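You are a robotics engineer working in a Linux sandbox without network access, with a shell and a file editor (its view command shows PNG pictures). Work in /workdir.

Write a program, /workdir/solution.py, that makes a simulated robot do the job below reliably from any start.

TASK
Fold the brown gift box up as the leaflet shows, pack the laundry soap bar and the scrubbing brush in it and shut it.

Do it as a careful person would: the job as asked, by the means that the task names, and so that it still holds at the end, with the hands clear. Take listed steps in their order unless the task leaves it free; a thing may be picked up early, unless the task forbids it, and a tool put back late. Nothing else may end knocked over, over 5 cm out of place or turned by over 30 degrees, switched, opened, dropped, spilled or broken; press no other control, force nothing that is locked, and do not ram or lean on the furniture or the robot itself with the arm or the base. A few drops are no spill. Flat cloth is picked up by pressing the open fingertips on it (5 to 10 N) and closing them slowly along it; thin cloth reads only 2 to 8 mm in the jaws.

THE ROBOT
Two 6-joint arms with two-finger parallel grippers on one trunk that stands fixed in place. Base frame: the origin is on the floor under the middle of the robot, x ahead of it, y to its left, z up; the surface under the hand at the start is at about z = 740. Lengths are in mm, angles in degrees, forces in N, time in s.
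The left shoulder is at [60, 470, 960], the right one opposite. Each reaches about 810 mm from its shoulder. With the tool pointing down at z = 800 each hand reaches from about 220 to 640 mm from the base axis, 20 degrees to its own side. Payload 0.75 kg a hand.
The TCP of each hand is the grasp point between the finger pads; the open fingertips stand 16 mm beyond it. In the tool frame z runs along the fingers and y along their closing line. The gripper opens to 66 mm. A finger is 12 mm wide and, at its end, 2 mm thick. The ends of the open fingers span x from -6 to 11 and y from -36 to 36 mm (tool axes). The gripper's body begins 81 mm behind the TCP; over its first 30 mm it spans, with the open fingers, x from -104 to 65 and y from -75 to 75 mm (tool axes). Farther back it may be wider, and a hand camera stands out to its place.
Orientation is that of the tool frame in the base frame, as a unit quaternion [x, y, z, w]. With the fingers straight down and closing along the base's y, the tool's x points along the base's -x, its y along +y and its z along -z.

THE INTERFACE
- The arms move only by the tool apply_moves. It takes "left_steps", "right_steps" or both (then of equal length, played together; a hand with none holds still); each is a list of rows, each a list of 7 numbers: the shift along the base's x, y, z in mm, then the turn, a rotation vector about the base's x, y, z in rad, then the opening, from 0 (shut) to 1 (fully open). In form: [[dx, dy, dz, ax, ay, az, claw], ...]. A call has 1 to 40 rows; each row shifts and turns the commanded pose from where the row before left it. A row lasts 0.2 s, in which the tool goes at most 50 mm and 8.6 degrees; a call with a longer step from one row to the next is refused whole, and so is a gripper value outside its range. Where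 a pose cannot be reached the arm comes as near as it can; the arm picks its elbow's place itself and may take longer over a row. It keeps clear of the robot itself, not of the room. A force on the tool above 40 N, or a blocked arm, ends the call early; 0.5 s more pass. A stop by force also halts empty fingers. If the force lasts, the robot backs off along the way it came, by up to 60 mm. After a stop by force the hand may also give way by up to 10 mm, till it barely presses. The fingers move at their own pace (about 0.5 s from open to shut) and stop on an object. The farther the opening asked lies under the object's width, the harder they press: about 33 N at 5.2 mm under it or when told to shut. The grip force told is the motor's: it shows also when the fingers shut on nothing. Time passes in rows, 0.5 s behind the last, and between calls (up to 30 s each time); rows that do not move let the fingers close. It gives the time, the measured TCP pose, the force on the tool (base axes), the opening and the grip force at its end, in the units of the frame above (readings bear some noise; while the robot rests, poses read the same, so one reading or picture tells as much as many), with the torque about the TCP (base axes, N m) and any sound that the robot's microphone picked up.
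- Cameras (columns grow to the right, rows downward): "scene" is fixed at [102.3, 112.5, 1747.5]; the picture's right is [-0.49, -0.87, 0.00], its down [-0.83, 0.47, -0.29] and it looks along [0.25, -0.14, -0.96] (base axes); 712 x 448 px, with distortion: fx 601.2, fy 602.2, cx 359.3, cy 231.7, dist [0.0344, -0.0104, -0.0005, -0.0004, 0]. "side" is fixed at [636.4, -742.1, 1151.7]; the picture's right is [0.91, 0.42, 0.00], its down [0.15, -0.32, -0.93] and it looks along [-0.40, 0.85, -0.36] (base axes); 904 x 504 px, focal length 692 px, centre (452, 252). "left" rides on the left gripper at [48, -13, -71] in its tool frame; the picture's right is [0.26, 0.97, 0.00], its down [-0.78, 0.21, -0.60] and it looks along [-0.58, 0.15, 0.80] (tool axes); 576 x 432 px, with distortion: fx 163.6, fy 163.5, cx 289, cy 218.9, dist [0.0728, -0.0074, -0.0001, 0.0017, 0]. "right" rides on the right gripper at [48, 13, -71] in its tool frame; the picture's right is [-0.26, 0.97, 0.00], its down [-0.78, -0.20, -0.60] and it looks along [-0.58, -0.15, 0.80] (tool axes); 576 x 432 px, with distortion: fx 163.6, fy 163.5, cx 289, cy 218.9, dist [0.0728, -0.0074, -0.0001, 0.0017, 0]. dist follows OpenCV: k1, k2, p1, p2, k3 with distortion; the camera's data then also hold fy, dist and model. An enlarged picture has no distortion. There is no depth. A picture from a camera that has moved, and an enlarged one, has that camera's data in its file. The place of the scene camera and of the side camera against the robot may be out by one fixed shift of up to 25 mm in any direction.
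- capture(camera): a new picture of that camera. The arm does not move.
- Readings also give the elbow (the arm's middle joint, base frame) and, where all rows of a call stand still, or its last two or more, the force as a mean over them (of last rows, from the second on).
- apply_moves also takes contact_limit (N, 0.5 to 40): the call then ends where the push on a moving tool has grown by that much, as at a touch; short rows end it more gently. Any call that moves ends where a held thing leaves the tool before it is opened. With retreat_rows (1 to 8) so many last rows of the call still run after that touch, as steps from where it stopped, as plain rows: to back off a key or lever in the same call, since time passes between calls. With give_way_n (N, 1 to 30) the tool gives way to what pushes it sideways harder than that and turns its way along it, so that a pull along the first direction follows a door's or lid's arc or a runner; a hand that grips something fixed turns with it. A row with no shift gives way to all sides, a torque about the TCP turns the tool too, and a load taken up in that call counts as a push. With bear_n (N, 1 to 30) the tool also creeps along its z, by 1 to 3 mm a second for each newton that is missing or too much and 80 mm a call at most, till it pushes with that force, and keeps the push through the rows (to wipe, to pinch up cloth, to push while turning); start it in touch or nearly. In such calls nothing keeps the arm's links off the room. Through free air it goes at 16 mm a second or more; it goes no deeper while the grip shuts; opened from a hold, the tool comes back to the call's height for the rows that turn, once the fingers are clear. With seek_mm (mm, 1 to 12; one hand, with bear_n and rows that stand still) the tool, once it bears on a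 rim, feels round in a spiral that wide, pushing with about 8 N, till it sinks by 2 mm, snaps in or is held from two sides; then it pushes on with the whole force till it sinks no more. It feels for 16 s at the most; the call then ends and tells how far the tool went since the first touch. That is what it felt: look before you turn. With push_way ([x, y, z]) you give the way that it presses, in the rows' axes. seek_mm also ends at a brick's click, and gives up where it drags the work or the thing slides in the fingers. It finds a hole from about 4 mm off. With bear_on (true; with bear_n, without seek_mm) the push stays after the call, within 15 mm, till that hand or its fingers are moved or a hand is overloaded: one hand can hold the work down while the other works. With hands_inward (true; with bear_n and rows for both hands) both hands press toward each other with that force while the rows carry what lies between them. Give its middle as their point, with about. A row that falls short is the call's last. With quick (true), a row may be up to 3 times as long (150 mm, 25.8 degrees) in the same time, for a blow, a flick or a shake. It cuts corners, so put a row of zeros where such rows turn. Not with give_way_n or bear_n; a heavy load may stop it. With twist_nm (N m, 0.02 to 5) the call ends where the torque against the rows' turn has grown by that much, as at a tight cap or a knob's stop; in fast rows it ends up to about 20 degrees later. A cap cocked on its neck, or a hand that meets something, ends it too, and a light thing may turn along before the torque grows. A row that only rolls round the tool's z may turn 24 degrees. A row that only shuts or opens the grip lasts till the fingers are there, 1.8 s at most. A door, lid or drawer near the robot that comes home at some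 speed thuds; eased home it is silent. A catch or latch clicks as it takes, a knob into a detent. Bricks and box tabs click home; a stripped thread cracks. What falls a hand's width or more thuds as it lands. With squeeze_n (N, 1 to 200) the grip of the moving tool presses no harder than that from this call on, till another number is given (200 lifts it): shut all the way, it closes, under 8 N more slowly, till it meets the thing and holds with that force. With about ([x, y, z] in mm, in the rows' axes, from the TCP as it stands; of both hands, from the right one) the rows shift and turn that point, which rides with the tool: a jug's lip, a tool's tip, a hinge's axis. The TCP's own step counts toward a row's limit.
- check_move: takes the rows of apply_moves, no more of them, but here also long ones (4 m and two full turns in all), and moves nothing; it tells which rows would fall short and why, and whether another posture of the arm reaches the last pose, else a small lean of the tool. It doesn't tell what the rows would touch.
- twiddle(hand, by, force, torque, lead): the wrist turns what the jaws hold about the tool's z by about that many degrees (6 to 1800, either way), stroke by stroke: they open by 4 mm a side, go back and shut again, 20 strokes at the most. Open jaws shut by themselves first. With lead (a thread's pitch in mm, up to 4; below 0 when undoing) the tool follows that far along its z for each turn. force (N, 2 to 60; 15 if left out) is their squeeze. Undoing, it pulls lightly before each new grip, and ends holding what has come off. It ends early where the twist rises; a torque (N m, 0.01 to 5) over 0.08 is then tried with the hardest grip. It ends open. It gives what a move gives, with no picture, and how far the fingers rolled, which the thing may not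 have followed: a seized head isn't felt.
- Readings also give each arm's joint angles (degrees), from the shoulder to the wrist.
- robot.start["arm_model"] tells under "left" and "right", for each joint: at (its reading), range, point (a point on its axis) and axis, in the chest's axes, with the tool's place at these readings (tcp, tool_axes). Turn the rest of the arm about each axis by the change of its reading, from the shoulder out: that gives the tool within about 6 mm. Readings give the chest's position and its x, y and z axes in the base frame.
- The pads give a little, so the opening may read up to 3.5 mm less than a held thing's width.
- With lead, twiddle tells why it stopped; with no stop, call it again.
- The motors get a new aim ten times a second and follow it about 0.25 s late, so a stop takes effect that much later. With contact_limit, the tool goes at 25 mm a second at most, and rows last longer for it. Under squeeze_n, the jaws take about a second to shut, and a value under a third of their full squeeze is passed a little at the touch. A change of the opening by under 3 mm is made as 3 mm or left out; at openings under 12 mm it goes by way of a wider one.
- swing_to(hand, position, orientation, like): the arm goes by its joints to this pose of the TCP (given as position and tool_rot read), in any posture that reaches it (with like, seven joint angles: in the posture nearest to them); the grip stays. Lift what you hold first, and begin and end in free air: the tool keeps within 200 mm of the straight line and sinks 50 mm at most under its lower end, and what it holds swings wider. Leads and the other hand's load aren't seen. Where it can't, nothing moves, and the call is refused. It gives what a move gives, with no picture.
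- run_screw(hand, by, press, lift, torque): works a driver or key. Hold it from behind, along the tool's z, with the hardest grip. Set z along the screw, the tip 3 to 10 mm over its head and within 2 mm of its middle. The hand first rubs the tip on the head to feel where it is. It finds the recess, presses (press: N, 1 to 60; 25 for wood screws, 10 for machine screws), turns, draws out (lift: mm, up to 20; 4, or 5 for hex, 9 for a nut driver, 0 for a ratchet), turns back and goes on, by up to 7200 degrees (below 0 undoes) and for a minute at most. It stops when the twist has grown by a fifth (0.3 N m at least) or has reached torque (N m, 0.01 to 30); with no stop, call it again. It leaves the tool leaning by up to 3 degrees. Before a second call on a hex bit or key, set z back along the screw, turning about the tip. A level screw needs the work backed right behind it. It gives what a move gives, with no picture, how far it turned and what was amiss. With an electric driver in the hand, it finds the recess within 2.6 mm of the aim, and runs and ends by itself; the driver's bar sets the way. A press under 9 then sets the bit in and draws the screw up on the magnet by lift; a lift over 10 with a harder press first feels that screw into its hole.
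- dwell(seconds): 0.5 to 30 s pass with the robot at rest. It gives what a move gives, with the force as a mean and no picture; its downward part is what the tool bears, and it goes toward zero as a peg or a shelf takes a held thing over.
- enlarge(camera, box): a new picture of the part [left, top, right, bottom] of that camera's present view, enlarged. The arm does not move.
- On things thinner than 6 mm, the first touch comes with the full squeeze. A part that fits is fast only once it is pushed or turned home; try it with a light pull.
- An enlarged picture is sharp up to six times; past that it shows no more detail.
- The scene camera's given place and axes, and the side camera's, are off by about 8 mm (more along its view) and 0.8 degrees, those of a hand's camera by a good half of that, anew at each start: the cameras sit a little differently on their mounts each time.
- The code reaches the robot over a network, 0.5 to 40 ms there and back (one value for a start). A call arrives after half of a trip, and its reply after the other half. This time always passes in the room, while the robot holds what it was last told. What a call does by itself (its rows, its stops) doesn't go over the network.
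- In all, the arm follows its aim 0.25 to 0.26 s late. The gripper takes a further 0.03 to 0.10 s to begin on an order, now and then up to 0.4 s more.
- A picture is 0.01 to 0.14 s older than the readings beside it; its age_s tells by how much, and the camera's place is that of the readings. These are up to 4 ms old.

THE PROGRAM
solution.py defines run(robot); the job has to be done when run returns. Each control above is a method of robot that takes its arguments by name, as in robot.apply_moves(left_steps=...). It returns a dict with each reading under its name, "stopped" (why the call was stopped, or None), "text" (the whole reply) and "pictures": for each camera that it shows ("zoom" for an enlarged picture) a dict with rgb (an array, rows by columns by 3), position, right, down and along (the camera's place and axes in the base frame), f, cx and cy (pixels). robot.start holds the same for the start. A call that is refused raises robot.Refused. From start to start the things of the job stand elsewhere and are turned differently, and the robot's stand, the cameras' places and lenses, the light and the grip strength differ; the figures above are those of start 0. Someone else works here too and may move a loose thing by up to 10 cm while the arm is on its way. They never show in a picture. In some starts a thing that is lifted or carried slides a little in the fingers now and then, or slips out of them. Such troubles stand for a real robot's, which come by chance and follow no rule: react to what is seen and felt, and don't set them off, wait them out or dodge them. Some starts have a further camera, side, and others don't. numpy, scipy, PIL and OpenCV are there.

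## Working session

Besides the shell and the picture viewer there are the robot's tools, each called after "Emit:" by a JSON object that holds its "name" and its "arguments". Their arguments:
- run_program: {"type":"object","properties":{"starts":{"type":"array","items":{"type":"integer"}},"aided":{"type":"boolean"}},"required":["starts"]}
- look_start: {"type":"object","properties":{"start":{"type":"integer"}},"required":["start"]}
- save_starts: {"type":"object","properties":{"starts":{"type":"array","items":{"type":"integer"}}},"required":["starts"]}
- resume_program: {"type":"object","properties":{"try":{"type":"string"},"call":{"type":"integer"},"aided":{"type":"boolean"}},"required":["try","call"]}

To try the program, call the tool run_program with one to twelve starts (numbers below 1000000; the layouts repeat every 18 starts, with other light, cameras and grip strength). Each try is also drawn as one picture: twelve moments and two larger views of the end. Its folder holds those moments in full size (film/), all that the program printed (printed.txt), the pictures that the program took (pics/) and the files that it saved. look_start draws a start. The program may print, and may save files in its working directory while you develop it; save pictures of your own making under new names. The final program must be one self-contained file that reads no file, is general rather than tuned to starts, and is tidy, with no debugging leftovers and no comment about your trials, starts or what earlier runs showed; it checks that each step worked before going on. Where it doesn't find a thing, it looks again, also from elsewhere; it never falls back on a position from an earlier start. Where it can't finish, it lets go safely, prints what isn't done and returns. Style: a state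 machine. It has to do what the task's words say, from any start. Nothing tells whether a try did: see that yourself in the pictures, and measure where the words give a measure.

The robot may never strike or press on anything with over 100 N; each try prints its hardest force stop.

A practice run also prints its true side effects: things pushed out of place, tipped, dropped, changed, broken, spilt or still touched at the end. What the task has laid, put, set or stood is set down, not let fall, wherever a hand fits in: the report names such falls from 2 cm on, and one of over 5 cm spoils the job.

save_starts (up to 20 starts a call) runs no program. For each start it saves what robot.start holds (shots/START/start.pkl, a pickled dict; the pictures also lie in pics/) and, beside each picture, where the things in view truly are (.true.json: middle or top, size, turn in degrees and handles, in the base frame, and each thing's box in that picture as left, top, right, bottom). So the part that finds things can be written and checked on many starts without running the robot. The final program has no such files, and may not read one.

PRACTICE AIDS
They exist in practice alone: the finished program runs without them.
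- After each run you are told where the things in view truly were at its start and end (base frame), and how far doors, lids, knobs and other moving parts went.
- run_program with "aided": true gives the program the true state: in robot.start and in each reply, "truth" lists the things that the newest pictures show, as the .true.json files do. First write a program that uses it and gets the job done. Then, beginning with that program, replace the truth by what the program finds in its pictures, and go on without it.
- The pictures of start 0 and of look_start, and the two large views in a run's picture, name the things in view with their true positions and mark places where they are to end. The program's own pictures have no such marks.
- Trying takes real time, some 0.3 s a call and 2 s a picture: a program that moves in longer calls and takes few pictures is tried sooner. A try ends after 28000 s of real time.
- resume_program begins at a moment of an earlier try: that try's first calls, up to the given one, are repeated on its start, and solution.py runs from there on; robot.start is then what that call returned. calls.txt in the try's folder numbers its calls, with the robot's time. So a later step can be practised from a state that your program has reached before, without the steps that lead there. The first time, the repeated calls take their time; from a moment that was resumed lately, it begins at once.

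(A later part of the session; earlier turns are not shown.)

```bash
cd /workdir && ls -la . src dev
```

```text
.:
total 80
drwxr-xr-x  8 agent agent  4096 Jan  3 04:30 .
drwxr-xr-x 22 root  root   4096 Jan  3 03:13 ..
drwxr-xr-x  2 agent agent  4096 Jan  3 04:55 dev
drwxr-xr-x  2 agent agent  4096 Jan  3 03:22 pics
drwxr-xr-x 29 agent agent  4096 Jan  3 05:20 runs
drwxr-xr-x 20 agent agent  4096 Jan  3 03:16 shots
-rw-r--r--  1 agent agent 38293 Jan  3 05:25 solution.py
drwxr-xr-x  2 agent agent  4096 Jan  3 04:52 src
drwxr-xr-x  3 agent agent  4096 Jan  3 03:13 start0

dev:
total 120
drwxr-xr-x 2 agent agent 4096 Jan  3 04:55 .
drwxr-xr-x 8 agent agent 4096 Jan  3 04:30 ..
-rwxr-xr-x 1 agent agent  165 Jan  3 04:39 build.sh
-rw-r--r-- 1 agent agent 1290 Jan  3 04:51 creep.py
-rw-r--r-- 1 agent agent  895 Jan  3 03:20 e1.py
-rw-r--r-- 1 agent agent 1718 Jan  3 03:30 e2.py
-rw-r--r-- 1 agent agent 1888 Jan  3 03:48 e3.py
-rw-r--r-- 1 agent agent 1018 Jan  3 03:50 e4.py
-rw-r--r-- 1 agent agent 2306 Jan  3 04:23 e5.py
-rw-r--r-- 1 agent agent 1058 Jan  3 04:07 e6.py
-rw-r--r-- 1 agent agent  444 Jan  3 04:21 e7.py
-rw-r--r-- 1 agent agent 5124 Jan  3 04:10 exp2.py
-rw-r--r-- 1 agent agent 3761 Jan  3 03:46 exp_lib.py
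-rw-r--r-- 1 agent agent 1039 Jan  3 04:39 feas.py
-rw-r--r-- 1 agent agent 1220 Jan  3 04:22 handview.py
-rw-r--r-- 1 agent agent 4115 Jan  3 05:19 harness.py
-rw-r--r-- 1 agent agent 1181 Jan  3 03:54 id1.py
-rw-r--r-- 1 agent agent  659 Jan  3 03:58 id2.py
-rw-r--r-- 1 agent agent  782 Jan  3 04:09 id3.py
-rw-r--r-- 1 agent agent  801 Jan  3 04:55 jl.py
-rw-r--r-- 1 agent agent 1420 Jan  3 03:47 kin.py
-rw-r--r-- 1 agent agent  932 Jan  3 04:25 lg.py
-rw-r--r-- 1 agent agent  977 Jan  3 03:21 mont.py
-rwxr-xr-x 1 agent agent  174 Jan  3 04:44 pr.sh
-rw-r--r-- 1 agent agent 1193 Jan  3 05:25 t1.py
-rw-r--r-- 1 agent agent 2515 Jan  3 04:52 t2.py
-rw-r--r-- 1 agent agent  668 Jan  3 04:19 top.py
-rw-r--r-- 1 agent agent 1176 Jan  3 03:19 util.py

src:
total 52
drwxr-xr-x 2 agent agent  4096 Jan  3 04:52 .
drwxr-xr-x 8 agent agent  4096 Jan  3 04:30 ..
-rw-r--r-- 1 agent agent 10112 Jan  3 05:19 m1_model.py
-rw-r--r-- 1 agent agent  5371 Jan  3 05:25 m2_rig.py
-rw-r--r-- 1 agent agent  9012 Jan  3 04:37 m3_plan.py
-rw-r--r-- 1 agent agent  8490 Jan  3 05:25 m5_skills.py
```

```bash
cd /workdir && cat src/m1_model.py src/m2_rig.py
```

```text
"""Folds the gift box, packs the soap bar and the brush into it and shuts it.

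Lengths are in mm, forces in N, angles in degrees unless a name says otherwise.
Box frame: origin on the table under the middle of the base, y toward the lid, z up.
"""
import functools
import heapq
import itertools
from dataclasses import dataclass, replace

import cv2
import numpy as np
from scipy.spatial.transform import Rotation

HANDS = ("left", "right")
OTHER = {"left": "right", "right": "left"}
X, Y, Z = np.eye(3)
TABLE_Z = 740.0


class Trouble(Exception):
    """A step did not go as it should; the state machine looks again and decides."""


# ---------------------------------------------------------------- small geometry

def sind(a):
    return np.sin(np.radians(a))


def cosd(a):
    return np.cos(np.radians(a))


def unit(v):
    v = np.asarray(v, float)
    return v / np.linalg.norm(v, axis=-1, keepdims=True)


def wrap(a):
    return (a + 180.0) % 360.0 - 180.0


def from_rotvec(v):
    return cv2.Rodrigues(np.asarray(v, float))[0]


def to_rotvec(rot):
    return Rotation.from_matrix(rot).as_rotvec()


def turn(axis, degrees):
    return from_rotvec(np.asarray(axis, float) * np.radians(degrees))


def tool_axes(z, y):
    """The tool's orientation with the fingers along z, closing as nearly as may be along y."""
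    z = unit(z)
    y = unit(y - z * (y @ z))
    return np.stack([np.cross(y, z), y, z], 1)


@dataclass
class Frame:
    """A rigid transform."""
    rot: np.ndarray
    origin: np.ndarray

    def __call__(self, points):
        return np.asarray(points, float) @ self.rot.T + self.origin

    def __matmul__(self, inner):
        return Frame(self.rot @ inner.rot, self(inner.origin))

    def inverse(self):
        return Frame(self.rot.T, -self.origin @ self.rot)

    def flat(self):
        """Its place on the table as x, y and yaw."""
        return np.array([*self.origin[:2], np.degrees(np.arctan2(self.rot[1, 0], self.rot[0, 0]))])


def on_table(place):
    return Frame(turn(Z, place[2]), np.array([place[0], place[1], TABLE_Z]))


def cuboid_distance(points, low, high):
    """Signed distance from points to an upright cuboid."""
    beyond = np.maximum(np.subtract(low, points), np.subtract(points, high))
    return np.linalg.norm(np.maximum(beyond, 0), axis=-1) + np.minimum(beyond.max(-1), 0)


# ---------------------------------------------------------------- the blank

BOARD = 2.8


@dataclass
class Panel:
    """A stiff part of the blank, as it lies flat. Its crease runs across `out`, `at` from the middle."""
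    parent: str
    out: np.ndarray
    at: float
    outline: np.ndarray

    @property
    def length(self):
        return (self.outline @ self.out[:2]).max() - self.at


def make_panels():
    def both_halves(half):
        return np.array(half + [(-x, y) for x, y in half[::-1]], float)

    panels = {
        "base": Panel("", Y, 0.0, both_halves([(91.5, -76.5), (91.5, 76.5)])),
        "front wall": Panel("base", -Y, 76.5, both_halves([(93, -133.3), (93, -76.5)])),
        "wall top": Panel("front wall", -Y, 133.3, both_halves([(89.5, -140.2), (89.5, -133.3)])),
        "inner wall": Panel("wall top", -Y, 140.2, both_halves([(86, -196.2), (89, -140.2)])),
        "back wall": Panel("base", Y, 76.5, both_halves([(92, 76.5), (92, 133.8)])),
        "lid": Panel("back wall", Y, 133.8, both_halves([(88, 133.8), (88, 276.8)])),
        "lid flap": Panel("lid", Y, 276.8, both_halves([(83, 276.8), (83, 312), (70.5, 326)])),
    }
    side = np.array([(91.5, -74.6), (148.8, -74.6), (148.8, 74.6), (91.5, 74.6)])
    ear = np.array([(95, 73.2), (147.3, 73.2), (147.3, 113), (137.5, 133), (95, 133)])
    wing = np.array([(87, 140.2), (107, 147), (118, 159), (128, 175), (135.6, 194.2), (135.6, 251), (87, 270)])
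    for name, s in (("left", -1), ("right", 1)):
        panels[f"{name} side"] = Panel("base", s * X, 91.5, side * (s, 1))
        panels[f"{name} front ear"] = Panel(f"{name} side", -Y, 73.2, ear * (s, -1))
        panels[f"{name} back ear"] = Panel(f"{name} side", Y, 73.2, ear * (s, 1))
        panels[f"{name} lid wing"] = Panel("lid", s * X, 87.0, wing * (s, 1))
    return panels


PANELS = make_panels()
CREASES = [name for name in PANELS if name != "base"]
SIDES = ["left side", "right side"]
EARS = ["left front ear", "right front ear", "left back ear", "right back ear"]
WINGS = ["left lid wing", "right lid wing"]
ROLL = ["front wall", "wall top", "inner wall"]
LID = ["back wall", "lid", "lid flap", *WINGS]


def crease_axis(name):
    """A point on a panel's crease and the direction about which it folds up, on the flat blank."""
    panel = PANELS[name]
    return panel.out * panel.at + Z * BOARD / 2, np.cross(panel.out, Z)


def panel_frames(angles):
    """Where each panel of the flat blank goes, in the box frame, at these crease angles."""
    frames = {"base": Frame(np.eye(3), np.zeros(3))}
    for name in CREASES:
        point, axis = crease_axis(name)
        rot = turn(axis, angles.get(name, 0.0))
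        frames[name] = frames[PANELS[name].parent] @ Frame(rot, point - rot @ point)
    return frames


def box_distance(points, angles, skip=()):
    """Distance from points in the box frame to the nearest panel."""
    nearest = np.full(points.shape[:-1], np.inf)
    for name, frame in panel_frames(angles).items():
        if name not in skip:
            outline = PANELS[name].outline
            local = (points - frame.origin) @ frame.rot
            nearest = np.minimum(nearest, cuboid_distance(local, [*outline.min(0), 0], [*outline.max(0), BOARD]))
    return nearest


# ---------------------------------------------------------------- the arms

SHOULDER = {"left": np.array([60.0, 470.0, 960.0]), "right": np.array([60.0, -470.0, 960.0])}
MIRROR = {"left": -1, "right": 1}
UPPER_ARM, FOREARM, WRIST_TO_TCP, ELBOW_OFFSET = 305.94, 300.0, 199.8, 11.31
JOINT_STIFFNESS = np.array([78.0, 260.0, 210.0, 55.0, 110.0, 20.0])  # N m per rad
JAW = 66.0
TIP = np.array([2.5, 0.0, 16.0])
PLATFORM = ([-400, -590, 780], [172, 590, 843])


def arm_forward(hand, q):
    """The TCP's position, the tool's orientation and the Jacobian (m, rad) at six joint angles."""
    s, shoulder = MIRROR[hand], SHOULDER[hand]
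    waist = turn(Z, s * q[0])
    elbow = shoulder + waist @ turn(Y, q[1] + ELBOW_OFFSET)[:, 2] * UPPER_ARM
    forearm = waist @ turn(Y, q[1] + q[2])
    wrist = elbow + forearm[:, 2] * FOREARM
    rolled = forearm @ turn(Z, s * q[3])
    rot = rolled @ turn(Y, q[4]) @ turn(Z, s * q[5])
    tcp = wrist + rot[:, 2] * WRIST_TO_TCP
    axes = np.array([s * Z, waist[:, 1], waist[:, 1], s * forearm[:, 2], rolled[:, 1], s * rot[:, 2]])
    levers = (tcp - np.array([shoulder, shoulder, elbow, wrist, wrist, wrist])) / 1000
    return tcp, rot, np.hstack([np.cross(axes, levers), axes]).T


def arm_inverse(hand, tcp, rot):
    """Joint angles, the stretch from shoulder to wrist, the wrist and the elbow, for arrays of poses."""
    s = MIRROR[hand]
    wrist = tcp - rot[..., 2] * WRIST_TO_TCP
    w = wrist - SHOULDER[hand]
    stretch = np.linalg.norm(w, axis=-1)
    d = np.clip(stretch, 50, UPPER_ARM + FOREARM - 0.1)
    azimuth = np.arctan2(w[..., 1], w[..., 0])
    slope = np.arctan2(np.hypot(w[..., 0], w[..., 1]), w[..., 2])
    upper = slope - np.arccos((UPPER_ARM ** 2 + d ** 2 - FOREARM ** 2) / (2 * UPPER_ARM * d))
    fore = slope + np.arccos((FOREARM ** 2 + d ** 2 - UPPER_ARM ** 2) / (2 * FOREARM * d))
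    ca, sa, cf, sf = np.cos(azimuth), np.sin(azimuth), np.cos(fore), np.sin(fore)
    axes = np.stack([np.stack(row, -1) for row in
                     ((ca * cf, sa * cf, -sf), (-sa, ca, 0 * ca), (ca * sf, sa * sf, cf))], -2)
    m = axes @ rot
    upper = upper - np.radians(ELBOW_OFFSET)
    q = np.stack([s * azimuth, upper, fore - upper, s * np.arctan2(m[..., 1, 2], m[..., 0, 2]),
                  np.arccos(np.clip(m[..., 2, 2], -1, 1)), s * np.arctan2(m[..., 2, 1], -m[..., 2, 0])], -1)
    return np.degrees(q), stretch, wrist, wrist - axes[..., 2, :] * FOREARM


# The hand as spheres (x, y, z, radius) in the tool frame. A finger's y counts from its pad's tip.
FINGER_BALLS = np.array([(2, 4.5, -2, 9), (-4, 9, -20, 11), (7, 9, -20, 11), (-13, 15, -46, 14), (15, 15, -46, 14),
                         (0, 17, -66, 18)], float)
BODY_BALLS = np.array([*[(x, y, -88, 18) for x in (-9, 9) for y in (-63, -32, 32, 63)], (0, 0, -90, 24),
                       (48, 0, -86, 19), (-18, 0, -116, 34), (-60, 0, -122, 18), (-86, 0, -116, 26),
                       (-104, 0, -106, 26), (0, 0, -155, 36), (0, 0, -200, 38)], float)
FOREARM_BALLS = np.linspace(0.17, 1, 6)
HAND_RADII = np.concatenate([FINGER_BALLS[:, 3], FINGER_BALLS[:, 3], BODY_BALLS[:, 3]])
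ARM_RADII = np.concatenate([HAND_RADII, np.full(len(FOREARM_BALLS), 36.0)])
FINGER_COUNT = 2 * len(FINGER_BALLS)


def hand_balls(tcp, rot, width):
    """The centres of the hand's spheres for arrays of poses and openings."""
    side = np.concatenate([np.ones(len(FINGER_BALLS)), -np.ones(len(FINGER_BALLS)), np.zeros(len(BODY_BALLS))])
    local = np.concatenate([FINGER_BALLS[:, :3], FINGER_BALLS[:, :3] * (1, -1, 1), BODY_BALLS[:, :3]])
    local = local + np.multiply.outer(np.multiply.outer(np.asarray(width) / 2, side), Y)
    return local @ np.swapaxes(rot, -1, -2) + tcp[..., None, :]


def arm_balls(hand, tcp, rot, width):
    """The centres of the spheres of the hand and the forearm."""
    _, _, wrist, elbow = arm_inverse(hand, tcp, rot)
    forearm = wrist[..., None, :] + (elbow - wrist)[..., None, :] * FOREARM_BALLS[:, None]
    return np.concatenate([hand_balls(tcp, rot, width), forearm], -2)


def arm_gap(one, others):
    """The least gap between one arm's spheres (any number of poses) and each of the other arm's poses."""
    a = one.reshape(-1, 3).astype(np.float32) - np.float32([400, 0, 800])
    b = others.astype(np.float32) - np.float32([400, 0, 800])
    square = (b * b).sum(-1)[..., None] + (a * a).sum(-1) - 2 * b @ a.T
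    gaps = np.sqrt(np.maximum(square, 0)) - np.resize(ARM_RADII, len(a)).astype(np.float32)
    return (gaps.min(-1) - ARM_RADII).min(-1)


# ---------------------------------------------------------------- moving the arms

@dataclass
class Pose:
    """A pose of the tool with its opening."""
    tcp: np.ndarray
    rot: np.ndarray
    width: float

    def seen_from(self, frame):
        return Pose(frame(self.tcp), frame.rot @ self.rot, self.width)

    def shifted(self, by):
        return Pose(self.tcp + by, self.rot, self.width)

    def opened(self, width):
        return Pose(self.tcp, self.rot, width)

    def tip(self, finger=0):
        """The tip of the finger on the tool's +y (1) or -y (-1) side, or the point between the tips."""
        return self.tcp + self.rot @ (TIP + Y * finger * self.width / 2)


def tip_at(point, rot, width=0.0, finger=0):
    """The pose that puts a fingertip at a point."""
    return Pose(point - rot @ (TIP + Y * finger * width / 2), rot, width)


def swung(pose, finger, axis, degrees):
    """The pose turned about one of its fingertips."""
    return tip_at(pose.tip(finger), turn(axis, degrees) @ pose.rot, pose.width, finger)


class Rig:
    """The robot's two arms. `aim` is where each tool would rest now if nothing touched it."""

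    def __init__(self, robot):
        self.robot = robot
        self.reply = robot.start
        self.heard = ""
        self.aim = {hand: self.pose(hand) for hand in HANDS}

    def take(self, reply):
        if "left_position" in reply:
            self.reply = reply
            self.heard += reply["text"]
        return reply

    def pose(self, hand):
        rot = Rotation.from_quat(self.reply[f"{hand}_tool_rot"]).as_matrix()
        width = float(np.clip(self.reply[f"{hand}_width"], 0, JAW))
        return Pose(np.array(self.reply[f"{hand}_position"], float), rot, width)

    def joints(self, hand):
        return np.delete(self.reply[f"{hand}_joint angles"], 2)

    def effort(self, hand):
        """The force with which the tool pushes."""
        return -np.array(self.reply[f"{hand}_force"], float)

    def rows_to(self, hand, poses, step, angle):
        rows, last = [], self.aim[hand]
        for pose in poses:
            shift, spin = pose.tcp - last.tcp, to_rotvec(pose.rot @ last.rot.T)
            count = int(np.ceil(max(np.linalg.norm(shift) / step, np.degrees(np.linalg.norm(spin)) / angle, 1e-6)))
            rows += [[*map(float, shift / count), *map(float, spin / count), float(pose.width / JAW)]] * count
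            last = pose
        self.aim[hand] = last
        return rows

    def move(self, paths, step=40.0, angle=8.0, **options):
        """Takes the hands through their lists of poses, together."""
        rows = {hand: self.rows_to(hand, poses, step, angle) for hand, poses in paths.items()}
        count = max(map(len, rows.values()))
        for hand in rows:
            rows[hand] += [[0.0] * 6 + [rows[hand][-1][6]]] * (count - len(rows[hand]))
        for first in range(0, count, 40):
            steps = {f"{hand}_steps": part[first:first + 40] for hand, part in rows.items()}
            reply = self.take(self.robot.apply_moves(**steps, **options))
            if reply["stopped"]:
                for hand in HANDS:
                    self.aim[hand] = self.loaded_pose(hand)
                raise Trouble(reply["stopped"])

    def go(self, hand, *poses, **options):
        self.move({hand: poses}, **options)

    def settle(self, *hands, within=1.5, tries=2):
        """Makes up for the sag and friction of the joints, in free air."""
        for _ in range(tries):
            goals = {hand: self.aim[hand] for hand in hands
                     if np.linalg.norm(self.aim[hand].tcp - self.pose(hand).tcp) > within}
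            if not goals:
                return
            for hand in goals:
                self.aim[hand] = self.pose(hand)
            self.move({hand: [goal] for hand, goal in goals.items()})

    def sprung(self, hand, pose, force):
        """The aim at which the soft arm pushes with that much more force than it does at `pose`."""
        jacobian = arm_forward(hand, self.joints(hand))[2]
        give = jacobian @ (jacobian[:3].T @ force / JOINT_STIFFNESS)
        return Pose(pose.tcp + 1000 * give[:3], from_rotvec(give[3:]) @ pose.rot, pose.width)

    def loaded_pose(self, hand):
        """The aim as the force reading tells it."""
        return self.sprung(hand, self.pose(hand).opened(self.aim[hand].width), self.effort(hand))

    def push(self, hand, force, shift=0.0, **options):
        self.go(hand, self.sprung(hand, self.aim[hand], force).shifted(shift), **options)

    def hold_force(self, hand, force, tries=2, within=2.5):
        """Brings the push of a tool that is stuck on something to this force."""
        for _ in range(tries):
            error = force - self.effort(hand)
            if np.linalg.norm(error) < within:
                return
            self.push(hand, 0.7 * error)

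    def press_on(self, hand, pose, force):
        """Comes down to a pose in which a fingertip touches something firm, and presses with this force."""
        self.go(hand, pose.shifted(Z * 9), step=25)
        self.settle(hand)
        self.go(hand, pose.shifted(-Z * 2), self.sprung(hand, pose.shifted(-Z * 2), -14 * Z), step=5)
        self.hold_force(hand, force, tries=4, within=3.5)

    def picture(self, camera):
        return self.take(self.robot.capture(camera=camera))["pictures"][camera]
```

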